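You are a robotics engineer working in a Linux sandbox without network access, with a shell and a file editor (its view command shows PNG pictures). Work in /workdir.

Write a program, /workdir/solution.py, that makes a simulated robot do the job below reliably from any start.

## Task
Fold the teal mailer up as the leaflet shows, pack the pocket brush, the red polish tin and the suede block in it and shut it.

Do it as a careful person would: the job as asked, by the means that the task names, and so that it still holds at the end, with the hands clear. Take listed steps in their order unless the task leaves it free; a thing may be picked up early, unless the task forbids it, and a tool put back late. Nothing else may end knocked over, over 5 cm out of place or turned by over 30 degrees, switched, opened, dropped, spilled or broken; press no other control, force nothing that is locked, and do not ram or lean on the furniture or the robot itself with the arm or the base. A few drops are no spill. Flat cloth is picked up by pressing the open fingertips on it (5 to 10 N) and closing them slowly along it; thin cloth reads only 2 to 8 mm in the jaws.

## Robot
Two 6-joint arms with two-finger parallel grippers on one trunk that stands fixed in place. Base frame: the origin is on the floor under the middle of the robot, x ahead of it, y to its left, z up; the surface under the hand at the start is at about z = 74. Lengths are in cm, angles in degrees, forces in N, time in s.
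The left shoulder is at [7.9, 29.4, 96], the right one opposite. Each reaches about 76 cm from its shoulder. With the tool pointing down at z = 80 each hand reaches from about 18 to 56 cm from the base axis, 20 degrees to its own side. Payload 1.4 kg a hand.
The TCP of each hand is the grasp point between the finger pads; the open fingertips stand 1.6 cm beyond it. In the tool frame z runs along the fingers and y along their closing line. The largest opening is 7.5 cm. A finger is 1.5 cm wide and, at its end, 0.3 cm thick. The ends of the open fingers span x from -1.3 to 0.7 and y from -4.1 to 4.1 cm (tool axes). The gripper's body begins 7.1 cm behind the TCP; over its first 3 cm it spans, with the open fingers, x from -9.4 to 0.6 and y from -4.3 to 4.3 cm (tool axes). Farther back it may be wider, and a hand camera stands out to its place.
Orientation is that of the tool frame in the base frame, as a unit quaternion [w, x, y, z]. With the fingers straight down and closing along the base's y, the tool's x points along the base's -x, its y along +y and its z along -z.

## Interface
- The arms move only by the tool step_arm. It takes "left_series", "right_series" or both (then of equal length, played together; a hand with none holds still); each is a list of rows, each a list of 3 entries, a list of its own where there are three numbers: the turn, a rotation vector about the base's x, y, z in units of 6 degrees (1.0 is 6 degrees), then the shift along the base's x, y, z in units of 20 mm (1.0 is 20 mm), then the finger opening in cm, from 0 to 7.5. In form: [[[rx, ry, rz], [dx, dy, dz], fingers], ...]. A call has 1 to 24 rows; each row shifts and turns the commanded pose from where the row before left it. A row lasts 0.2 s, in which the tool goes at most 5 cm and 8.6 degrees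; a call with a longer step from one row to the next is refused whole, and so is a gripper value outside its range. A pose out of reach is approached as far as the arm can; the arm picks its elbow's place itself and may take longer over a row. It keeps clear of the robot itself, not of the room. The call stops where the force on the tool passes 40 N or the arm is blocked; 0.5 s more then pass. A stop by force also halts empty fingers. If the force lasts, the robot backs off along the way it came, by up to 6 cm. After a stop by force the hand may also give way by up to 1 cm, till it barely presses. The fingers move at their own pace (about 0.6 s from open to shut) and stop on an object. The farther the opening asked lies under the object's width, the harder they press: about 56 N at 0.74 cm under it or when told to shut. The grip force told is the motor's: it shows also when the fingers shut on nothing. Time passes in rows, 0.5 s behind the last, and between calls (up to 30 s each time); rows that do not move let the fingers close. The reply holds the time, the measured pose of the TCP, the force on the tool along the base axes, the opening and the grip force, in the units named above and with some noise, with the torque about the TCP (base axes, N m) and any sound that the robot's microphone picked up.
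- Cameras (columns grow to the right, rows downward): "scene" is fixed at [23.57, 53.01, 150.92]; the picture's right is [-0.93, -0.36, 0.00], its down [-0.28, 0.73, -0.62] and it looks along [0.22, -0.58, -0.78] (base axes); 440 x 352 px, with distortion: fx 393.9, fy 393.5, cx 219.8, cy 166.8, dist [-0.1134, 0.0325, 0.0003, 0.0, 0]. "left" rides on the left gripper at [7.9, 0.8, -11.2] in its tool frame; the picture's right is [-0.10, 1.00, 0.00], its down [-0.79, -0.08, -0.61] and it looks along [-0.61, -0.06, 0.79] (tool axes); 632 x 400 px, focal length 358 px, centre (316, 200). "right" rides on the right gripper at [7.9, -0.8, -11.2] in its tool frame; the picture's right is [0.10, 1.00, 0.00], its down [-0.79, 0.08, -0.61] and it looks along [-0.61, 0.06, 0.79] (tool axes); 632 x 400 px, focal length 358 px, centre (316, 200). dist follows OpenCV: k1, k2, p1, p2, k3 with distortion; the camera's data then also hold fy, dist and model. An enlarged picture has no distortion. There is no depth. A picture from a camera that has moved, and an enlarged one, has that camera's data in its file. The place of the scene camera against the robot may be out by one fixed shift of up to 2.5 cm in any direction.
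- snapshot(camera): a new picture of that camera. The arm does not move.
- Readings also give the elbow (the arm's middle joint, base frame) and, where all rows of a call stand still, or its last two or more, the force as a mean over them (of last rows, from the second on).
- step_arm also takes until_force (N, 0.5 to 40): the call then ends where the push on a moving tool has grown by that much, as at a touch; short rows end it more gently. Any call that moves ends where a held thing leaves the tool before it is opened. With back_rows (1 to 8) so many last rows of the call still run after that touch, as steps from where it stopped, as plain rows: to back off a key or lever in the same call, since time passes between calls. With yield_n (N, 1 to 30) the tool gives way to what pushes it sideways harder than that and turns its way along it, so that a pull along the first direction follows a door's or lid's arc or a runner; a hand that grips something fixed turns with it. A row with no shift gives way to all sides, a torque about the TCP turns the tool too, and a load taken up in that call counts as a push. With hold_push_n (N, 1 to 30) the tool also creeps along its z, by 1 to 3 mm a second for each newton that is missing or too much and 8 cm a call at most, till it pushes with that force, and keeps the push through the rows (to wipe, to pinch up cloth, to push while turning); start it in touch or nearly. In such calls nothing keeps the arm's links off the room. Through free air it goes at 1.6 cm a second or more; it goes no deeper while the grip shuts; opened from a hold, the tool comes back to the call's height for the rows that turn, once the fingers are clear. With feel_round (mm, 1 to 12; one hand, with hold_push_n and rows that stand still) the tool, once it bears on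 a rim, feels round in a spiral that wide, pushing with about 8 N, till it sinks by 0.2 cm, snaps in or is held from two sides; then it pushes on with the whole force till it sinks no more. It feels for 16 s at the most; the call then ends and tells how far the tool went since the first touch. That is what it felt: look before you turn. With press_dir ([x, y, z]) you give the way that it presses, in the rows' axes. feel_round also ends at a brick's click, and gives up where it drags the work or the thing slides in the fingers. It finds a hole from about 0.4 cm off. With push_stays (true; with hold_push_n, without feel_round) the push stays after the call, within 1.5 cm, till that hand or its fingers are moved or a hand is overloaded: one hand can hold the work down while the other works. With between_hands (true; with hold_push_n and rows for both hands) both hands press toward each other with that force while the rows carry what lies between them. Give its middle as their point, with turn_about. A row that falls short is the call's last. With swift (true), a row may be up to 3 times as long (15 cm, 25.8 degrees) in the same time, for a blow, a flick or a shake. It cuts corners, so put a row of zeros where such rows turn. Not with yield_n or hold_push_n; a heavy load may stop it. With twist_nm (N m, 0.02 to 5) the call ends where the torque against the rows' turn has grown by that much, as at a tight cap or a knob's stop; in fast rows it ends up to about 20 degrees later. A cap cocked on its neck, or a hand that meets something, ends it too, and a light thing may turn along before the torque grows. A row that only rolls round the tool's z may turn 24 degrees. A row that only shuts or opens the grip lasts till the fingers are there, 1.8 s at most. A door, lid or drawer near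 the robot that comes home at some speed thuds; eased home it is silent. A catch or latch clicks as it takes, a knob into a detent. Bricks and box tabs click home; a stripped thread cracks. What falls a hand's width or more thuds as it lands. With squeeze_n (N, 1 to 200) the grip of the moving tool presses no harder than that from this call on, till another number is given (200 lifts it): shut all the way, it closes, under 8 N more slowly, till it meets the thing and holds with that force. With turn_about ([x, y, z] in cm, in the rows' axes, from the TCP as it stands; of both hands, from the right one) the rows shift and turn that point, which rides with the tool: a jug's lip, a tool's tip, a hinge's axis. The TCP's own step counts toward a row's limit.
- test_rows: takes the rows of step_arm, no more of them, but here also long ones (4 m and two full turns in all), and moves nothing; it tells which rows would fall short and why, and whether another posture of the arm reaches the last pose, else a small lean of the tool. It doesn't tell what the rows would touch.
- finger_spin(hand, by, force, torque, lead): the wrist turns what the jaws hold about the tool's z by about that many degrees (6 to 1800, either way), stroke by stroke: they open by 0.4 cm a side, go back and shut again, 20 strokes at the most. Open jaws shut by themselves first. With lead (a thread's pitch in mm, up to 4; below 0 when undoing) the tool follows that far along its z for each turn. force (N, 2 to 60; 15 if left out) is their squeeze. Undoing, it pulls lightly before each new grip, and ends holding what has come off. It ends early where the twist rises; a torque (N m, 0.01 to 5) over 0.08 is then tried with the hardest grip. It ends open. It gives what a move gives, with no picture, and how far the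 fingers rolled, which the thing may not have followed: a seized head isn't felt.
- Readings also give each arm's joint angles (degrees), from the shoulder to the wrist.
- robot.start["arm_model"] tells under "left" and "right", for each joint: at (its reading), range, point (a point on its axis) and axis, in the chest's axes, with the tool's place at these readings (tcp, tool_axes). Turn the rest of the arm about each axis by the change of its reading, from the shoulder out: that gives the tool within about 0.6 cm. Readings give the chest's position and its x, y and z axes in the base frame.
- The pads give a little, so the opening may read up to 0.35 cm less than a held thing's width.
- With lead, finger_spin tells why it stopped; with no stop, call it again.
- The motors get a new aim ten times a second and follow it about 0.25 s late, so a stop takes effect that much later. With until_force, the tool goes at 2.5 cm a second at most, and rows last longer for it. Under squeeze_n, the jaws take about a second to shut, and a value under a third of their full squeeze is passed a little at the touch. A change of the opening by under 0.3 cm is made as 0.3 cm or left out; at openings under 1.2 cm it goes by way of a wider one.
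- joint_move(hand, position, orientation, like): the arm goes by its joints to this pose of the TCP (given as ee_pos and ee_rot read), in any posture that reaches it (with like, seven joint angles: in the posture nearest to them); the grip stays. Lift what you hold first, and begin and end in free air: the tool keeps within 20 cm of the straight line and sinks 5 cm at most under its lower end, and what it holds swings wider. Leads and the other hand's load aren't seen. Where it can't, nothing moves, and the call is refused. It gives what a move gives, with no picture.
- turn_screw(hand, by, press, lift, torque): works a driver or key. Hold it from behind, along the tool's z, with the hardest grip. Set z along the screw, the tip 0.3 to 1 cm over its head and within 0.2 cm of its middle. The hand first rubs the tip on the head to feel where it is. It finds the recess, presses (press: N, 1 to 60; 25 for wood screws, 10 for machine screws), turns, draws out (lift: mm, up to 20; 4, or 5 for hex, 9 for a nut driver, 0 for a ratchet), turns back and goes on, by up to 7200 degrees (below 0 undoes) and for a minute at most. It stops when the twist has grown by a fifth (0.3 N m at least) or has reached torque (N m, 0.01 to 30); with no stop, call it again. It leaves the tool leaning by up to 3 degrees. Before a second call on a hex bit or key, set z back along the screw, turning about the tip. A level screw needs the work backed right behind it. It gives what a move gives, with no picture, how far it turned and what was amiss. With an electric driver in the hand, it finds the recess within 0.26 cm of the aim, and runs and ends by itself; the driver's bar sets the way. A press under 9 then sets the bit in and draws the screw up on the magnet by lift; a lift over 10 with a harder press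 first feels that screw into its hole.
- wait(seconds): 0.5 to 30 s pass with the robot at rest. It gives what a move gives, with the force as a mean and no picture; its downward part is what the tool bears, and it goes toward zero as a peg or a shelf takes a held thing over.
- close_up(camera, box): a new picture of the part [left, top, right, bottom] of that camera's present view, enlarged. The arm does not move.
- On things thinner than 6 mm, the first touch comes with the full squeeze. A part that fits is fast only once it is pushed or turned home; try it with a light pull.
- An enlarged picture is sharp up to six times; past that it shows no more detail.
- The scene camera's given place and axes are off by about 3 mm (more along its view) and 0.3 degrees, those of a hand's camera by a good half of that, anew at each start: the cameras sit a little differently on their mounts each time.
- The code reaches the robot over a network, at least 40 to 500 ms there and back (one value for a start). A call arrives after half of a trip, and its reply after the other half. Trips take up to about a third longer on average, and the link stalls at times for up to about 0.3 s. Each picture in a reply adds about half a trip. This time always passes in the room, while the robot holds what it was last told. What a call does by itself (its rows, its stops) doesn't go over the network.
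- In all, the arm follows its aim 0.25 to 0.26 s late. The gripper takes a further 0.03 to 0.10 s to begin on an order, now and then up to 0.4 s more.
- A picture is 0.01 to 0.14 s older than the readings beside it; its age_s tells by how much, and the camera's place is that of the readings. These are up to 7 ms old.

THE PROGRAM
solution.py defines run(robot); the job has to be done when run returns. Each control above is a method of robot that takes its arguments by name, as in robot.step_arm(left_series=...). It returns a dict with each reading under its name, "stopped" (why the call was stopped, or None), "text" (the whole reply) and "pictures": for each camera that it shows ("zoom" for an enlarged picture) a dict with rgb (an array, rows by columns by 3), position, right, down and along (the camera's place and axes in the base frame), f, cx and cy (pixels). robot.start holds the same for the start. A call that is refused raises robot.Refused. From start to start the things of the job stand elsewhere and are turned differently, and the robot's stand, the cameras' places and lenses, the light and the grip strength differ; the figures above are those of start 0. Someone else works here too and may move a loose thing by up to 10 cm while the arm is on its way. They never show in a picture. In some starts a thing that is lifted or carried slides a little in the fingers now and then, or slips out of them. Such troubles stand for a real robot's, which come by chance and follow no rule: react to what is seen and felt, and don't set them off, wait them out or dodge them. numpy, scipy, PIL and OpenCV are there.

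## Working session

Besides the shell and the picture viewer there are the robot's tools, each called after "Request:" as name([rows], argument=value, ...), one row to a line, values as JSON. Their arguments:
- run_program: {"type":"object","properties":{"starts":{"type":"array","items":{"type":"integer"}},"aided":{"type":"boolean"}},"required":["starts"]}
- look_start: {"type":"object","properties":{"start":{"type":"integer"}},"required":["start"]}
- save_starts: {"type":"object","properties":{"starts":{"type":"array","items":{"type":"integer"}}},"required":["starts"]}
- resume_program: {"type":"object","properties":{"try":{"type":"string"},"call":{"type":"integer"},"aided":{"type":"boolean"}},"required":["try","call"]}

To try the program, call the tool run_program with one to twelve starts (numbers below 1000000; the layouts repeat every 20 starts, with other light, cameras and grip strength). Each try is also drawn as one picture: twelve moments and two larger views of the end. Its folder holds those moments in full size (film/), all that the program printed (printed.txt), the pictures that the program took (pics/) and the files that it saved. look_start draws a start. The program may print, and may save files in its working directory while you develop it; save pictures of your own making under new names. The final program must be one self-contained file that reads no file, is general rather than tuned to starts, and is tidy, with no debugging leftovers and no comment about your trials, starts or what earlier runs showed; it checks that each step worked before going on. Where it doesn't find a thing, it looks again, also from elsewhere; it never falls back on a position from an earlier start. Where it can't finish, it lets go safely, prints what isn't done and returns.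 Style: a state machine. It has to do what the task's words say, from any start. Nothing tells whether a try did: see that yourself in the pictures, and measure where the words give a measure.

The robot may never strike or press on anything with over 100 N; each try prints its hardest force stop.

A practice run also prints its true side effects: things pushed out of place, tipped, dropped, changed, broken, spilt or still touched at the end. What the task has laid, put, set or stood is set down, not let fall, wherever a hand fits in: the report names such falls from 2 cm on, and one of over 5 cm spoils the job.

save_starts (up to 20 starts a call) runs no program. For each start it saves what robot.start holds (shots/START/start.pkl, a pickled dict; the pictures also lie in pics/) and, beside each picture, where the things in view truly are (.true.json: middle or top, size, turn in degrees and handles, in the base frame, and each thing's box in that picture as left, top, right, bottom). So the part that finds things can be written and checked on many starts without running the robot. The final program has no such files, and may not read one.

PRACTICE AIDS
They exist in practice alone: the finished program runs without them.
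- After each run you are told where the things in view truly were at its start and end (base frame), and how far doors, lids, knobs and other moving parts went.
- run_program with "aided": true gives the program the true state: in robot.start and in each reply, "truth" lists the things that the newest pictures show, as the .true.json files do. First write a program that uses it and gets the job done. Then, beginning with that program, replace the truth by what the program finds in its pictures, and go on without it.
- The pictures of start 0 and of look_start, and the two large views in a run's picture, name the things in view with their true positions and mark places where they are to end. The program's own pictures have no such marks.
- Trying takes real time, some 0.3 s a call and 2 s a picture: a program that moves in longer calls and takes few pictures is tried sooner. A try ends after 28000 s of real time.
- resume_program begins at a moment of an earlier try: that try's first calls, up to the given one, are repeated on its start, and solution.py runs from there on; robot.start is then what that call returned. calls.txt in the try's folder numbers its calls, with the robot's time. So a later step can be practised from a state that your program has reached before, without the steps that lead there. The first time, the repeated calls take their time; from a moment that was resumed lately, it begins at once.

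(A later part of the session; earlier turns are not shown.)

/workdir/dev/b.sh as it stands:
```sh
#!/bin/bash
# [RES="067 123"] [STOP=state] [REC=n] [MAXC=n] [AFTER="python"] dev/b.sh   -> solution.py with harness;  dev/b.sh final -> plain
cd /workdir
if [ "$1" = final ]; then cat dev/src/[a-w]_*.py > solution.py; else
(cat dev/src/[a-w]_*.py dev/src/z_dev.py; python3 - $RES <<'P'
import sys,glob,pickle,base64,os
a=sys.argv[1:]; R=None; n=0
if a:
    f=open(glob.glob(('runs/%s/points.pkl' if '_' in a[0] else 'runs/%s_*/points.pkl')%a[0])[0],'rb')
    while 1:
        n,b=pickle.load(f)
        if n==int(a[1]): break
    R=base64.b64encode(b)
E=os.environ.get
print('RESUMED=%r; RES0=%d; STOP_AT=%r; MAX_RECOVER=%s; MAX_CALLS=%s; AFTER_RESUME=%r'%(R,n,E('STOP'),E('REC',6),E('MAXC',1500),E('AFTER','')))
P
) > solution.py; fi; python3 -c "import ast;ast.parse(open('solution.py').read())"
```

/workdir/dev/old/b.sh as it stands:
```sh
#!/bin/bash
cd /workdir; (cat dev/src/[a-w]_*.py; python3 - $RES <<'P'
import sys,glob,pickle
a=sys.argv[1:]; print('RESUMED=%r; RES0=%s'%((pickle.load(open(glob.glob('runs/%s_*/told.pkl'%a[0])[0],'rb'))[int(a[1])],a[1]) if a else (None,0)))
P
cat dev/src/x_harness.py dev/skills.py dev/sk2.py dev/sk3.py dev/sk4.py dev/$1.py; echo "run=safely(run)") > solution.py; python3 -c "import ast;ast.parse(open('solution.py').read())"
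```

```bash
cd /workdir; cat runs/078*/trace.txt | cut -c1-220
```

```text
514 STATE fold_flaps t=944 
514 STATE shut t=944 
514 STATE set_wings t=944 
515   set_wings:6/check |l e[0 -0.1 -0.3] F[0 1 2] g7.5 | M[44.2 0.2 0.1 -2 0 ] F=90 T=65 LO=90 LT=94 LI=85 LW=89 RT=89 RI=90 RFE=89 RW=104 brush[45 4.8 75.2 180 0 ] tin[45.5 -0.2 75.1 31 0 ] block[43.5 -5.2 75.1 178 0 ]
517   set_wings:6/check |l e[0.1 0 -0.2] F[0 0 -0] g7.5 | B=90 LFE=89
518  saw set_wings:6/check [43.9 0.4 -2.2] d[-0.3 0.2 -0.2] LT=90(94) LI=90(85) RW=103(104) m116/0.91 0.2s
519   spread_wing:5/fly |l e[-0.1 0.1 0.1] F[0 0 -2] g7.5 | RO=90
520   spread_wing:5/fly |r e[-0.1 0 -0.3] F[0 0 1] g0.0 | 
521   spread_wing:6 |r e[0 -0.1 -0.2] F[2 0 -1] g0.0 | 
522   spread_wing:7 |r e[0 0 -0.3] F[-3 -1 2] g0.0 | RW=101
523   spread_wing:8 |r e[0 0.1 -0.2] F[-1 0 1] g0.0 | 
523 STATE set_wings t=961 
524   set_wings:6/check |r e[-0.1 0 -0.1] F[0 1 5] g0.0 | 
525   set_wings:6/check |l e[0 0 -0.1] F[0 0 1] g7.5 | 
527   set_wings:6/check |l e[0.1 0 -0.2] F[0 0 -0] g7.5 | 
528  saw set_wings:6/check [43.9 0.4 -2.3] d[-0.3 0.2 -0.3] LT=90(94) LI=90(85) RW=101(101) m118/0.92 0.2s
529   spread_wing:5/fly |l e[0 0 0.1] F[0 0 -2] g7.5 | 
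530   spread_wing:5/fly |r e[-0.1 0 -0.4] F[0 0 1] g0.0 | 
531   spread_wing:6 |r e[0 -0.2 -0.2] F[2 1 -1] g0.0 | 
532   spread_wing:7 |r e[0 0 -0.4] F[-2 0 2] g0.0 | RW=96
533   spread_wing:8 |r e[0.1 0.1 -0.3] F[-3 -1 2] g0.0 | 
533 STATE set_wings t=982 
534   set_wings:6/check |r e[0.1 -0.1 -0.1] F[0 1 3] g0.0 | 
535   set_wings:6/check |l e[0 -0.1 -0.1] F[0 0 0] g7.5 | 
537   set_wings:6/check |l e[0.1 0 -0.1] F[0 0 0] g7.5 | 
538  saw set_wings:6/check [43.9 0.4 -2.2] d[-0.3 0.2 -0.2] LT=90(94) LI=90(85) RW=96(96) m118/0.93 0.3s
538 STATE shut t=991 
538 STATE set_wings t=991 
539   set_wings:6/check |l e[0.1 0.1 0.2] F[0 0 -3] g7.5 | 
540   set_wings:6/check |r e[-0.1 0 -0.4] F[0 -1 3] g7.5 | 
542   set_wings:6/check |r e[0.1 0 -0.3] F[-1 0 2] g7.5 | 
543  saw set_wings:6/check [43.9 0 -2.2] d[-0.3 -0.2 -0.2] LT=90(94) LI=90(85) LW=88(89) m133/0.93 0.3s
543 STATE shut t=999 
544   shut:10/home |r e[0 0 -0] F[0 0 -1] g7.5 | 
545   shut_lid:25/fly |l e[0 0.1 -0.1] F[0 -1 -0] g3.8 | 
546   shut_lid:26 |l e[0 0 -0] F[1 -1 -2] g3.8 | T=73
547   shut_lid:28 |l e[-1.2 0.7 -1.8] F[-2 2 2] g3.0 | M[44.2 0.4 0.1 -2 0 ] B=92 L=79 T=115 brush[45 5 75.2 180 0 ] block[43.5 -5 75.1 178 0 ]
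548   shut_lid:31 |l e[-0.9 0.6 -1.1] F[1 0 -2] g3.4 | L=81 T=110
549   shut_lid:32 |l e[0 0.6 -0.5] F[-1 0 1] g5.0 | M[43.6 0.4 0.1 -5 0 ] L=76 T=100 brush[44.6 5 75.2 178 0 ] tin[45 -0.1 75.1 29 0 ] block[42.8 -4.9 75.1 176 0 ]
550   shut_lid:35 |l e[0.1 0.4 -0.5] F[-1 0 2] g5.0 | 
551   shut_lid:36 |l e[0.1 0.2 -0.1] F[-1 -1 -4] g5.0 | L=92 T=88
552   shut_lid:37 |l e[0.1 0.2 -0.1] F[-1 -1 -9] g5.0 | 
553   shut_lid:39 |l e[0.1 0.1 -0.2] F[0 0 1] g5.0 | 
554   shut:12/check |l e[0 0.1 0.1] F[0 0 -0] g7.5 | 
556   shut:12/check |l e[0 0 -0.1] F[0 0 1] g7.5 | 
557  saw shut:12/check [43.2 0.5 -4.5] d[-0.3 0.2 0.5] L=97(92) T=85(88) LT=90(94) LI=90(85) RW=90(96) m98/0.92 0.6s
557 STATE shut t=1030 
558   clear_hands:11 |l e[0.1 0.1 -0.1] F[0 0 1] g7.5 | 
559   clear_hands:12/back_off |l e[0.1 0 0 ] F[0 0 0] g7.5 | 
560   clear_hands:14/home |l e[0.1 0 0.2] F[0 0 -3] g7.5 | 
561   clear_hands:11 |r e[0 -0.1 0 ] F[0 0 -1] g7.5 | 
562   clear_hands:12/back_off |r e[0.1 -0.1 -0.3] F[0 0 3] g7.5 | 
563   clear_hands:14/home |r e[0 0 -0.1] F[0 0 -1] g7.5 | 
563 DONE t=1040 {'X': 44, 'Y': 0, 'H': -5, 'F': 89, 'L': 92, 'T': 88, 'LO': 90, 'LT': 94, 'LI': 85, 'LW': 89, 'RO': 90, 'RT': 89, 'RI': 90, 'RW': 96}
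```

```bash
cd /workdir; REC=5 dev/b.sh
```

```text
(no output)
```

Request:
run_program(starts=[1,2,3,6,7,8], aided=true)

```text
start 1: the program ran to its end; ended at 481 s after 264 calls; force stops 0; side effects: none; picture: runs/079_start1/film.png
truly, at the start (base frame, cm): teal mailer middle [43.2, -2.6, 74.1], turned -100.0 degrees; pocket brush middle [62.7, 31.4, 75.0], turned 105.0 degrees; teal mailer inside top [43.6, -2.7, 74.2], turned -100.0 degrees; red polish tin middle [57.3, -35.2, 74.9], turned -175.0 degrees; suede block middle [68.3, -20.0, 74.9], turned -95.0 degrees; teal mailer right inner wall middle [40.3, -18.7, 74.1], turned to -0.0 degrees (shut 90.0, open 0.0); teal mailer right wall top middle [40.8, -16.0, 74.1], turned to -0.0 degrees (shut 90.0, open 0.0); teal mailer left front ear middle [37.8, 8.4, 74.1], turned to -0.0 degrees (shut 90.0, open 0.0); teal mailer right front ear middle [34.2, -11.1, 74.1], turned to -0.0 degrees (shut 90.0, open 0.0); teal mailer right outer wall middle [41.3, -13.2, 74.1], turned to -0.0 degrees (shut 90.0, open 0.0); teal mailer front wall middle [35.9, -1.3, 74.1], turned to 0.0 degrees (shut 90.0, open 0.0); teal mailer left outer wall middle [45.1, 7.9, 74.1], turned to -0.0 degrees (shut 90.0, open 0.0); teal mailer left wall top middle [45.6, 10.7, 74.1], turned to -0.0 degrees (shut 90.0, open 0.0); teal mailer right back ear middle [48.6, -13.7, 74.1], turned to 0.0 degrees (shut 90.0, open 0.0); teal mailer left inner wall middle [46.1, 13.4, 74.1], turned to -0.0 degrees (shut 90.0, open 0.0); teal mailer left back ear middle [52.1, 5.8, 74.1], turned to 0.0 degrees (shut 90.0, open 0.0)
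truly, at the end (base frame, cm): teal mailer middle [36.5, -10.0, 74.1], turned -170.0 degrees; pocket brush middle [62.7, 31.4, 75.0], turned 105.0 degrees; teal mailer inside top [36.5, -10.4, 74.2], turned -170.0 degrees; red polish tin middle [57.3, -35.2, 74.9], turned -175.0 degrees; suede block middle [68.3, -20.0, 74.9], turned -95.0 degrees; teal mailer right lid wing middle [28.5, -18.1, 80.7], turned to -1.2 degrees (shut 90.0, open 0.0); teal mailer lid middle [37.6, -16.6, 80.6], turned to 94.2 degrees (shut 90.0, open 0.0); teal mailer tuck flap middle [36.9, -12.8, 86.5], turned to -1.2 degrees (shut 90.0, open 0.0); teal mailer right back ear middle [27.8, -18.5, 75.3], turned to 0.1 degrees (shut 90.0, open 0.0); teal mailer back wall middle [37.6, -17.0, 75.4], turned to 29.6 degrees (shut 90.0, open 0.0); teal mailer left lid wing middle [46.6, -15.1, 80.8], turned to -4.5 degrees (shut 90.0, open 0.0); teal mailer left back ear middle [47.4, -15.2, 75.3], turned to 0.1 degrees (shut 90.0, open 0.0); teal mailer right outer wall middle [25.9, -11.8, 74.1], turned to 0.1 degrees (shut 90.0, open 0.0); teal mailer right wall top middle [23.1, -12.2, 74.1], turned to 0.0 degrees (shut 90.0, open 0.0); teal mailer right inner wall middle [20.4, -12.7, 74.1], turned to 0.0 degrees (shut 90.0, open 0.0); teal mailer left outer wall middle [47.0, -8.2, 74.1], turned to 0.4 degrees (shut 90.0, open 0.0)
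truly, parts that move: teal mailer right inner wall turns from 90 (shut) to 0 (open) degrees: -0 at the start, -0 to -0 on the way, 0 at the end; teal mailer right wall top turns from 90 (shut) to 0 (open) degrees: -0 at the start, -0 to -0 on the way, 0 at the end; teal mailer left front ear turns from 90 (shut) to 0 (open) degrees: -0 at the start, -0 to -0 on the way, 0 at the end; teal mailer right front ear turns from 90 (shut) to 0 (open) degrees: -0 at the start, -0 to -0 on the way, 0 at the end; teal mailer right outer wall turns from 90 (shut) to 0 (open) degrees: -0 at the start, -0 to 0.1 on the way, 0.1 at the end; teal mailer front wall turns from 90 (shut) to 0 (open) degrees: 0 at the start, 0 to 31.3 on the way, 10 at the end; teal mailer left outer wall turns from 90 (shut) to 0 (open) degrees: -0 at the start, -0 to 0.5 on the way, 0.4 at the end; teal mailer left wall top turns from 90 (shut) to 0 (open) degrees: -0 at the start, -0 to -0 on the way, -0 at the end

start 2: the program ran to its end; ended at 1257 s after 530 calls; force stops 1, the hardest at 40 N; side effects: none; picture: runs/079_start2/film.png
truly, at the start (base frame, cm): teal mailer middle [27.7, 1.3, 74.1], turned -120.0 degrees; pocket brush middle [59.6, 28.2, 75.0], turned -168.0 degrees; teal mailer inside top [28.0, 1.1, 74.2], turned -120.0 degrees; red polish tin middle [56.0, -24.0, 74.9], turned 126.0 degrees; suede block middle [38.0, -26.0, 74.9], turned -173.0 degrees; teal mailer left outer wall middle [33.0, 10.5, 74.1], turned to -0.0 degrees (shut 90.0, open 0.0); teal mailer left wall top middle [34.4, 13.0, 74.1], turned to -0.0 degrees (shut 90.0, open 0.0); teal mailer left back ear middle [38.9, 6.2, 74.1], turned to 0.0 degrees (shut 90.0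, open 0.0); teal mailer left front ear middle [26.3, 13.5, 74.1], turned to -0.0 degrees (shut 90.0, open 0.0); teal mailer left inner wall middle [35.8, 15.4, 74.1], turned to -0.0 degrees (shut 90.0, open 0.0); teal mailer back wall middle [34.1, -2.5, 74.1], turned to -0.0 degrees (shut 90.0, open 0.0); teal mailer front wall middle [21.3, 5.0, 74.1], turned to 0.0 degrees (shut 90.0, open 0.0); teal mailer left lid wing middle [45.2, 1.7, 74.1], turned to 0.0 degrees (shut 90.0, open 0.0); teal mailer lid middle [40.5, -6.1, 74.1], turned to -0.0 degrees (shut 90.0, open 0.0); teal mailer right lid wing middle [36.0, -14.1, 74.1], turned to 0.0 degrees (shut 90.0, open 0.0); teal mailer right back ear middle [29.0, -11.0, 74.1], turned to 0.0 degrees (shut 90.0, open 0.0)
truly, at the end (base frame, cm): teal mailer left wall top middle [42.2, 7.9, 79.3], turned to 93.7 degrees (shut 90.0, open 0.0); teal mailer right wall top middle [43.2, -7.9, 79.3], turned to 92.0 degrees (shut 90.0, open 0.0); teal mailer left outer wall middle [42.2, 8.1, 76.7], turned to 89.5 degrees (shut 90.0, open 0.0); teal mailer right outer wall middle [43.2, -8.1, 76.7], turned to 89.5 degrees (shut 90.0, open 0.0); teal mailer left inner wall middle [42.2, 7.6, 76.7], turned to 85.5 degrees (shut 90.0, open 0.0); teal mailer left lid wing middle [42.2, 7.2, 77.2], turned to 90.1 degrees (shut 90.0, open 0.0); teal mailer right inner wall middle [43.1, -7.6, 76.8], turned to 87.2 degrees (shut 90.0, open 0.0); teal mailer right lid wing middle [43.1, -7.0, 77.2], turned to 96.0 degrees (shut 90.0, open 0.0); teal mailer front wall middle [37.8, -0.3, 76.7], turned to 89.1 degrees (shut 90.0, open 0.0); teal mailer tuck flap middle [38.0, -0.3, 76.6], turned to 88.4 degrees (shut 90.0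, open 0.0); teal mailer lid middle [42.7, 0.0, 79.1], turned to 91.1 degrees (shut 90.0, open 0.0); teal mailer back wall middle [47.5, 0.3, 76.7], turned to 91.4 degrees (shut 90.0, open 0.0)
truly, parts that move: teal mailer left outer wall turns from 90 (shut) to 0 (open) degrees: -0 at the start, -0 to 90.5 on the way, 89.5 at the end; teal mailer left wall top turns from 90 (shut) to 0 (open) degrees: -0 at the start, -0.3 to 103.4 on the way, 93.7 at the end; teal mailer left back ear turns from 90 (shut) to 0 (open) degrees: 0 at the start, -61.2 to 158.7 on the way, 89.4 at the end; teal mailer left front ear turns from 90 (shut) to 0 (open) degrees: -0 at the start, -0 to 169 on the way, 89.4 at the end; teal mailer left inner wall turns from 90 (shut) to 0 (open) degrees: -0 at the start, -0 to 105.9 on the way, 85.5 at the end; teal mailer back wall turns from 90 (shut) to 0 (open) degrees: -0 at the start, -0 to 167.3 on the way, 91.4 at the end; teal mailer front wall turns from 90 (shut) to 0 (open) degrees: 0 at the start, 0 to 90.7 on the way, 89.1 at the end; teal mailer left lid wing turns from 90 (shut) to 0 (open) degrees: 0 at the start, 0 to 172 on the way, 90.1 at the end

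start 3: the program ran to its end; ended at 1052 s after 500 calls; force stops 0; side effects: none; picture: runs/079_start3/film.png
truly, at the start (base frame, cm): teal mailer middle [28.2, -7.1, 74.1], turned -118.0 degrees; pocket brush middle [50.3, 16.8, 75.0], turned -76.0 degrees; teal mailer inside top [28.6, -7.3, 74.2], turned -118.0 degrees; red polish tin middle [56.4, -25.9, 74.9], turned -64.0 degrees; suede block middle [43.7, -28.9, 74.9], turned 125.0 degrees; teal mailer left inner wall middle [35.9, 7.3, 74.1], turned to -0.0 degrees (shut 90.0, open 0.0); teal mailer left wall top middle [34.6, 4.8, 74.1], turned to -0.0 degrees (shut 90.0, open 0.0); teal mailer right back ear middle [30.0, -19.3, 74.1], turned to 0.0 degrees (shut 90.0, open 0.0); teal mailer left outer wall middle [33.2, 2.3, 74.1], turned to -0.0 degrees (shut 90.0, open 0.0); teal mailer right lid wing middle [37.1, -22.2, 74.1], turned to 0.0 degrees (shut 90.0, open 0.0); teal mailer left front ear middle [26.5, 5.1, 74.1], turned to -0.0 degrees (shut 90.0, open 0.0); teal mailer right wall top middle [21.9, -19.1, 74.1], turned to -0.0 degrees (shut 90.0, open 0.0); teal mailer right inner wall middle [20.6, -21.5, 74.1], turned to -0.0 degrees (shut 90.0, open 0.0); teal mailer right outer wall middle [23.2, -16.6, 74.1], turned to -0.0 degrees (shut 90.0, open 0.0); teal mailer left back ear middle [39.3, -1.8, 74.1], turned to 0.0 degrees (shut 90.0, open 0.0); teal mailer back wall middle [34.8, -10.6, 74.1], turned to -0.0 degrees (shut 90.0, open 0.0)
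truly, at the end (base frame, cm): teal mailer right wall top middle [41.8, -7.9, 79.3], turned to 94.2 degrees (shut 90.0, open 0.0); teal mailer left wall top middle [42.1, 7.8, 79.3], turned to 89.2 degrees (shut 90.0, open 0.0); teal mailer right outer wall middle [41.8, -8.2, 76.7], turned to 89.5 degrees (shut 90.0, open 0.0); teal mailer right inner wall middle [41.8, -7.7, 76.7], turned to 85.0 degrees (shut 90.0, open 0.0); teal mailer left outer wall middle [42.1, 8.0, 76.7], turned to 89.5 degrees (shut 90.0, open 0.0); teal mailer right lid wing middle [41.8, -7.1, 77.2], turned to 97.9 degrees (shut 90.0, open 0.0); teal mailer left inner wall middle [42.1, 7.5, 76.8], turned to 90.0 degrees (shut 90.0, open 0.0); teal mailer left lid wing middle [42.1, 7.2, 77.2], turned to 88.8 degrees (shut 90.0, open 0.0); teal mailer lid middle [42.0, -0.1, 79.1], turned to 91.5 degrees (shut 90.0, open 0.0); teal mailer front wall middle [37.1, 0.0, 76.7], turned to 89.3 degrees (shut 90.0, open 0.0); teal mailer tuck flap middle [37.3, 0.0, 76.6], turned to 88.0 degrees (shut 90.0, open 0.0); teal mailer back wall middle [46.8, -0.2, 76.7], turned to 91.0 degrees (shut 90.0, open 0.0)
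truly, parts that move: teal mailer left inner wall turns from 90 (shut) to 0 (open) degrees: -0 at the start, -0 to 107.2 on the way, 90 at the end; teal mailer left wall top turns from 90 (shut) to 0 (open) degrees: -0 at the start, -0.3 to 103.4 on the way, 89.2 at the end; teal mailer right back ear turns from 90 (shut) to 0 (open) degrees: 0 at the start, -72.7 to 156.7 on the way, 89.4 at the end; teal mailer left outer wall turns from 90 (shut) to 0 (open) degrees: -0 at the start, -0 to 90.5 on the way, 89.5 at the end; teal mailer right lid wing turns from 90 (shut) to 0 (open) degrees: 0 at the start, 0 to 172 on the way, 97.9 at the end; teal mailer left front ear turns from 90 (shut) to 0 (open) degrees: -0 at the start, -0 to 172 on the way, 89.4 at the end; teal mailer right wall top turns from 90 (shut) to 0 (open) degrees: -0 at the start, -0.4 to 97.5 on the way, 94.2 at the end; teal mailer right inner wall turns from 90 (shut) to 0 (open) degrees: -0 at the start, -0.5 to 107.9 on the way, 85 at the end

start 6: the program ran to its end; ended at 778 s after 369 calls; force stops 0; side effects: none; picture: runs/079_start6/film.png
truly, at the start (base frame, cm): teal mailer middle [33.6, 7.0, 74.1], turned -150.0 degrees; pocket brush middle [40.5, 40.7, 75.0], turned 95.0 degrees; teal mailer inside top [33.8, 6.7, 74.2], turned -150.0 degrees; red polish tin middle [40.3, -29.8, 74.9], turned -51.0 degrees; suede block middle [42.9, -21.3, 74.9], turned 6.0 degrees; teal mailer left front ear middle [38.5, 18.3, 74.1], turned to -0.0 degrees (shut 90.0, open 0.0); teal mailer front wall middle [29.9, 13.5, 74.1], turned to 0.0 degrees (shut 90.0, open 0.0); teal mailer left outer wall middle [42.8, 12.4, 74.1], turned to -0.0 degrees (shut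 90.0, open 0.0); teal mailer left wall top middle [45.3, 13.8, 74.1], turned to -0.0 degrees (shut 90.0, open 0.0); teal mailer left inner wall middle [47.7, 15.2, 74.1], turned to -0.0 degrees (shut 90.0, open 0.0); teal mailer right lid wing middle [33.1, -10.4, 74.1], turned to 0.0 degrees (shut 90.0, open 0.0); teal mailer left back ear middle [45.8, 5.7, 74.1], turned to 0.0 degrees (shut 90.0, open 0.0); teal mailer right back ear middle [28.6, -4.2, 74.1], turned to 0.0 degrees (shut 90.0, open 0.0); teal mailer back wall middle [37.3, 0.6, 74.1], turned to -0.0 degrees (shut 90.0, open 0.0); teal mailer right front ear middle [21.3, 8.4, 74.1], turned to -0.0 degrees (shut 90.0, open 0.0); teal mailer lid middle [41.0, -5.8, 74.1], turned to -0.0 degrees (shut 90.0, open 0.0)
truly, at the end (base frame, cm): teal mailer middle [44.2, -0.1, 74.1], turned -88.0 degrees; pocket brush middle [40.5, 40.7, 75.0], turned 95.0 degrees; teal mailer inside top [44.6, -0.1, 74.2], turned -88.0 degrees; red polish tin middle [35.4, -40.2, 74.9], turned 28.0 degrees; suede block middle [47.6, -37.6, 74.9], turned -91.0 degrees; teal mailer left inner wall middle [43.8, 16.2, 74.2], turned to -0.0 degrees (shut 90.0, open 0.0); teal mailer right wall top middle [44.5, -11.4, 78.4], turned to 39.9 degrees (shut 90.0, open 0.0); teal mailer left lid wing middle [50.3, 9.2, 84.0], turned to 0.1 degrees (shut 90.0, open 0.0); teal mailer left front ear middle [39.2, 7.7, 77.3], turned to 86.7 degrees (shut 90.0, open 0.0); teal mailer right inner wall middle [44.5, -9.1, 79.6], turned to 67.3 degrees (shut 90.0, open 0.0); teal mailer right front ear middle [39.6, -8.2, 77.3], turned to 87.5 degrees (shut 90.0, open 0.0); teal mailer left outer wall middle [43.9, 10.6, 74.1],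 turned to 0.6 degrees (shut 90.0, open 0.0); teal mailer right lid wing middle [50.8, -9.1, 84.1], turned to 0.1 degrees (shut 90.0, open 0.0); teal mailer right outer wall middle [44.5, -9.8, 76.1], turned to 51.2 degrees (shut 90.0, open 0.0); teal mailer left back ear middle [47.2, 8.2, 76.8], turned to 79.6 degrees (shut 90.0, open 0.0); teal mailer tuck flap middle [51.5, 0.1, 90.9], turned to 1.2 degrees (shut 90.0, open 0.0)
truly, parts that move: teal mailer left front ear turns from 90 (shut) to 0 (open) degrees: -0 at the start, -0 to 169.4 on the way, 86.7 at the end; teal mailer front wall turns from 90 (shut) to 0 (open) degrees: 0 at the start, 0 to 91.1 on the way, 50.6 at the end; teal mailer left outer wall turns from 90 (shut) to 0 (open) degrees: -0 at the start, -0 to 2.4 on the way, 0.6 at the end; teal mailer left wall top turns from 90 (shut) to 0 (open) degrees: -0 at the start, -0 to -0 on the way, -0 at the end; teal mailer left inner wall turns from 90 (shut) to 0 (open) degrees: -0 at the start, -0 to -0 on the way, -0 at the end; teal mailer right lid wing turns from 90 (shut) to 0 (open) degrees: 0 at the start, 0 to 0.1 on the way, 0.1 at the end; teal mailer left back ear turns from 90 (shut) to 0 (open) degrees: 0 at the start, -56.9 to 155.6 on the way, 79.6 at the end; teal mailer right back ear turns from 90 (shut) to 0 (open) degrees: 0 at the start, -56.9 to 150.1 on the way, 80.2 at the end

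start 7: the program ran to its end; ended at 734 s after 344 calls; force stops 0; side effects: none; picture: runs/079_start7/film.png
truly, at the start (base frame, cm): teal mailer middle [32.3, 11.1, 74.1], turned -73.0 degrees; pocket brush middle [59.0, 40.8, 75.0], turned -9.0 degrees; teal mailer inside top [32.7, 11.2, 74.2], turned -73.0 degrees; red polish tin middle [42.6, -21.5, 74.9], turned -23.0 degrees; suede block middle [41.9, -13.3, 74.9], turned -69.0 degrees; teal mailer left outer wall middle [29.2, 21.4, 74.1], turned to -0.0 degrees (shut 90.0, open 0.0); teal mailer left back ear middle [36.4, 22.7, 74.1], turned to 0.0 degrees (shut 90.0, open 0.0); teal mailer left wall top middle [28.4, 24.1, 74.1], turned to -0.0 degrees (shut 90.0, open 0.0); teal mailer right inner wall middle [37.0, -4.5, 74.1], turned to -0.0 degrees (shut 90.0, open 0.0); teal mailer left inner wall middle [27.6, 26.7, 74.1], turned to -0.0 degrees (shut 90.0, open 0.0); teal mailer right wall top middle [36.2, -1.8, 74.1], turned to -0.0 degrees (shut 90.0, open 0.0); teal mailer right front ear middle [28.2, -0.5, 74.1], turned to -0.0 degrees (shut 90.0, open 0.0); teal mailer right outer wall middle [35.4, 0.9, 74.1], turned to -0.0 degrees (shut 90.0, open 0.0); teal mailer left front ear middle [22.5, 18.5, 74.1], turned to -0.0 degrees (shut 90.0, open 0.0); teal mailer back wall middle [39.5, 13.3, 74.1], turned to -0.0 degrees (shut 90.0, open 0.0); teal mailer left lid wing middle [44.0, 24.2, 74.1], turned to 0.0 degrees (shut 90.0, open 0.0)
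truly, at the end (base frame, cm): teal mailer middle [44.4, 0.3, 74.1], turned -91.0 degrees; pocket brush middle [59.0, 40.8, 75.0], turned -9.0 degrees; teal mailer inside top [44.8, 0.3, 74.2], turned -91.0 degrees; red polish tin middle [60.6, -30.4, 74.9], turned 56.0 degrees; suede block middle [42.1, -36.7, 74.9], turned -90.0 degrees; teal mailer right inner wall middle [44.1, -16.0, 74.2], turned to -0.1 degrees (shut 90.0, open 0.0); teal mailer right wall top middle [44.2, -13.2, 74.2], turned to 0.2 degrees (shut 90.0, open 0.0); teal mailer left inner wall middle [44.6, 9.4, 79.6], turned to 70.8 degrees (shut 90.0, open 0.0); teal mailer right lid wing middle [49.8, -8.9, 84.1], turned to 0.0 degrees (shut 90.0, open 0.0); teal mailer right front ear middle [39.4, -7.6, 77.3], turned to 86.3 degrees (shut 90.0, open 0.0); teal mailer left front ear middle [39.7, 8.4, 77.3], turned to 85.6 degrees (shut 90.0, open 0.0); teal mailer left lid wing middle [50.1, 9.4, 84.1], turned to 0.1 degrees (shut 90.0, open 0.0); teal mailer left outer wall middle [44.6, 10.1, 76.1], turned to 51.0 degrees (shut 90.0, open 0.0); teal mailer right outer wall middle [44.2, -10.4, 74.1], turned to 0.6 degrees (shut 90.0, open 0.0); teal mailer right back ear middle [47.5, -7.9, 76.8], turned to 81.2 degrees (shut 90.0, open 0.0); teal mailer left back ear middle [47.8, 8.5, 76.8], turned to 79.6 degrees (shut 90.0, open 0.0)
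truly, parts that move: teal mailer left outer wall turns from 90 (shut) to 0 (open) degrees: -0 at the start, -0 to 90.3 on the way, 51 at the end; teal mailer left back ear turns from 90 (shut) to 0 (open) degrees: 0 at the start, -57.5 to 148.2 on the way, 79.6 at the end; teal mailer left wall top turns from 90 (shut) to 0 (open) degrees: -0 at the start, -0.1 to 69.1 on the way, 34.9 at the end; teal mailer right inner wall turns from 90 (shut) to 0 (open) degrees: -0 at the start, -0.1 to -0 on the way, -0.1 at the end; teal mailer left inner wall turns from 90 (shut) to 0 (open) degrees: -0 at the start, -0.1 to 118.8 on the way, 70.8 at the end; teal mailer right wall top turns from 90 (shut) to 0 (open) degrees: -0 at the start, -0 to 0.3 on the way, 0.2 at the end; teal mailer right front ear turns from 90 (shut) to 0 (open) degrees: -0 at the start, -0 to 167.8 on the way, 86.3 at the end; teal mailer right outer wall turns from 90 (shut) to 0 (open) degrees: -0 at the start, -0 to 2 on the way, 0.6 at the end

start 8: the program ran to its end; ended at 987 s after 536 calls; force stops 0; side effects: none; picture: runs/079_start8/film.png
truly, at the start (base frame, cm): teal mailer middle [38.0, 3.8, 74.1], turned -63.0 degrees; pocket brush middle [60.8, 28.7, 75.0], turned 73.0 degrees; teal mailer inside top [38.3, 4.0, 74.2], turned -63.0 degrees; red polish tin middle [55.6, -10.6, 74.9], turned 11.0 degrees; suede block middle [63.1, 9.1, 75.0], turned 17.0 degrees; teal mailer left inner wall middle [30.6, 18.4, 74.1], turned to -0.0 degrees (shut 90.0, open 0.0); teal mailer left wall top middle [31.9, 15.9, 74.1], turned to -0.0 degrees (shut 90.0, open 0.0); teal mailer right front ear middle [35.9, -8.3, 74.1], turned to 0.0 degrees (shut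 90.0, open 0.0); teal mailer left outer wall middle [33.2, 13.4, 74.1], turned to -0.0 degrees (shut 90.0, open 0.0); teal mailer left back ear middle [40.0, 15.9, 74.1], turned to 0.0 degrees (shut 90.0, open 0.0); teal mailer front wall middle [31.3, 0.5, 74.1], turned to 0.0 degrees (shut 90.0, open 0.0); teal mailer left front ear middle [27.0, 9.4, 74.1], turned to -0.0 degrees (shut 90.0, open 0.0); teal mailer right outer wall middle [42.8, -5.8, 74.1], turned to 0.0 degrees (shut 90.0, open 0.0); teal mailer right wall top middle [44.0, -8.3, 74.1], turned to -0.0 degrees (shut 90.0, open 0.0); teal mailer left lid wing middle [47.2, 18.7, 74.1], turned to 0.0 degrees (shut 90.0, open 0.0); teal mailer right inner wall middle [45.3, -10.8, 74.1], turned to -0.0 degrees (shut 90.0, open 0.0)
truly, at the end (base frame, cm): teal mailer right wall top middle [42.8, -8.1, 79.3], turned to 95.2 degrees (shut 90.0, open 0.0); teal mailer left wall top middle [43.8, 7.6, 79.3], turned to 92.5 degrees (shut 90.0, open 0.0); teal mailer right outer wall middle [42.8, -8.3, 76.7], turned to 89.5 degrees (shut 90.0, open 0.0); teal mailer right inner wall middle [42.9, -7.8, 76.7], turned to 83.9 degrees (shut 90.0, open 0.0); teal mailer left outer wall middle [43.8, 7.9, 76.7], turned to 89.5 degrees (shut 90.0, open 0.0); teal mailer right lid wing middle [42.8, -7.2, 77.2], turned to 96.6 degrees (shut 90.0, open 0.0); teal mailer left inner wall middle [43.7, 7.4, 76.8], turned to 86.7 degrees (shut 90.0, open 0.0); teal mailer left lid wing middle [43.7, 7.0, 77.2], turned to 90.5 degrees (shut 90.0, open 0.0); teal mailer front wall middle [38.4, 0.1, 76.7], turned to 89.2 degrees (shut 90.0, open 0.0); teal mailer lid middle [43.3, -0.2, 79.1], turned to 91.2 degrees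 (shut 90.0, open 0.0); teal mailer tuck flap middle [38.6, 0.1, 76.6], turned to 88.3 degrees (shut 90.0, open 0.0); teal mailer back wall middle [48.1, -0.5, 76.7], turned to 91.3 degrees (shut 90.0, open 0.0)
truly, parts that move: teal mailer left inner wall turns from 90 (shut) to 0 (open) degrees: -0 at the start, -0 to 107.5 on the way, 86.7 at the end; teal mailer left wall top turns from 90 (shut) to 0 (open) degrees: -0 at the start, -0 to 95.8 on the way, 92.5 at the end; teal mailer right front ear turns from 90 (shut) to 0 (open) degrees: 0 at the start, 0 to 167 on the way, 89.4 at the end; teal mailer left outer wall turns from 90 (shut) to 0 (open) degrees: -0 at the start, -0 to 90.4 on the way, 89.5 at the end; teal mailer left back ear turns from 90 (shut) to 0 (open) degrees: 0 at the start, -64 to 161 on the way, 89.4 at the end; teal mailer front wall turns from 90 (shut) to 0 (open) degrees: 0 at the start, 0 to 90.3 on the way, 89.2 at the end; teal mailer left front ear turns from 90 (shut) to 0 (open) degrees: -0 at the start, -0 to 166.3 on the way, 89.4 at the end; teal mailer right outer wall turns from 90 (shut) to 0 (open) degrees: 0 at the start, 0 to 90.5 on the way, 89.5 at the end
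```

```bash
cd /workdir; for d in runs/079*; do echo "== $d"; grep -E "SETBACK|STOP|GIVEUP|CRASH|DONE|MISS" $d/log.txt | cut -c1-230; done
```

```text
== runs/079_start1
51 STOP stopped in row 24 (right hand): the arm was blocked (hand on something outside); the commanded pose is now the measured one
51 SETBACK stopped in row 24 (right hand): the arm was blocked (hand on something outside); the commanded pose is now the measured one ['turn_blank', 'shove_blank', 'play', 'halt']
161  MISS raise_walls:7/check [35.6 3.3 271.5] d[0.1 5.9 -4.5] B=92 L=4(92) LBE=-42 RBE=-42 m2/0.01 2.7s
163  MISS raise_walls:7/check [35.6 3.3 271.5] d[0.1 5.9 -4.5] B=92 L=4(92) LBE=-42 RBE=-42 m4/0.02 3.0s
163  MISS raise_walls:7/check [35.6 3.3 271.5] d[0.1 5.9 -4.5] B=92 L=4(92) LBE=-42 RBE=-42 m2/0.03 1.7s
163 SETBACK the mailer does not look as it should ['raise_walls', 'check', 'look']
192  MISS raise_walls:7/check [35.4 -2.9 276.6] d[-1.1 7.1 -3.4] B=92(30) L=4(94) LBE=-42 RBE=-42(0) m3/0.02 2.6s
194  MISS raise_walls:7/check [35.4 -2.9 276.6] d[-1.1 7.1 -3.4] B=92 L=4(94) LBE=-42 RBE=-42 m4/0.02 2.9s
195 SETBACK row 13 (row 13: the arm would meet the robot's body; short by 1.9 cm and 5.0 degrees) ['raise_walls', 'check', 'look', 'views', 'travel', 'play', 'halt']
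205  MISS recover:7/check [35.4 -2.9 276.6] d[-1.1 7.1 -3.4] B=92(30) L=4(94) LBE=-42 LW=0(-4) RBE=-42(0) m4/0.02 3.0s
224  MISS find_again:6 [37.3 -11.4 276.6] d[0.8 -1.4 -3.4] B=92(30) L=4(94) LBE=-42(0) LW=0(-4) RBE=-42(0) m2/0.03 1.8s
224 SETBACK the mailer is not in sight ['recover', 'find_again']
228  MISS recover:7/check [37.3 -11.4 276.6] d[0.8 -1.4 -3.4] B=92(30) L=4(94) LBE=-42(0) LW=0(-4) RBE=-42(0) m14/0.15 1.6s
244  MISS find_again:6 [37.2 -11.5 276.6] d[0.7 -1.5 -3.4] B=92(30) L=4(94) LBE=-42(0) LW=0(-4) RBE=-42(0) m1/0.02 1.7s
244 SETBACK the mailer is not in sight ['recover', 'find_again']
248  MISS recover:7/check [37.2 -11.5 276.6] d[0.7 -1.5 -3.4] B=92(30) L=4(94) LBE=-42(0) LW=0(-4) RBE=-42(0) m13/0.13 1.6s
264  MISS find_again:6 [37.1 -11.6 276.6] d[0.6 -1.6 -3.4] B=92(30) L=4(94) LBE=-42(0) LW=0(-4) RBE=-42(0) m0/0.00 1.6s
264 SETBACK the mailer is not in sight ['recover', 'find_again']
== runs/079_start2
146 STOP stopped in row 8 (left hand): the force on the tool passed its limit at 40 N (the readings are from after the stop); the commanded pose is now the measured one
146 SETBACK stopped in row 8 (left hand): the force on the tool passed its limit at 40 N (the readings are from after the stop); the commanded pose is now the measured one ['loosen_creases', 'loosen_front', 'claw_front', 'go', 'mo
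530 DONE t=1257 {'X': 43, 'Y': 0, 'H': 3, 'LO': 90, 'LT': 94, 'LI': 86, 'LFE': 89, 'LBE': 89, 'LW': 90, 'RO': 90, 'RT': 92, 'RI': 87, 'RFE': 89, 'RW': 96}
== runs/079_start3
500 DONE t=1052 {'X': 42, 'Y': 0, 'H': -1, 'LO': 90, 'LT': 89, 'LI': 90, 'LFE': 89, 'LW': 89, 'RO': 90, 'RT': 94, 'RI': 85, 'RFE': 89, 'RBE': 89, 'RW': 98}
== runs/079_start6
210 STOP stopped in row 2 (left hand): the arm was blocked; the commanded pose is now the measured one
210 SETBACK stopped in row 2 (left hand): the arm was blocked; the commanded pose is now the measured one ['fold_ears', 'fold_ear', 'push_ear', 'go', 'move', 'play', 'halt']
366 GIVEUP could not lock the right wall
== runs/079_start7
341 GIVEUP could not lock the left wall
== runs/079_start8
356 SETBACK the fingers missed the red polish tin ['pack_things', 'pack', 'pick_up']
536 DONE t=987 {'X': 43, 'Y': 0, 'H': -3, 'LO': 90, 'LT': 92, 'LI': 87, 'LFE': 89, 'LW': 90, 'RO': 90, 'RT': 95, 'RI': 84, 'RFE': 89, 'RBE': 89, 'RW': 97}
```

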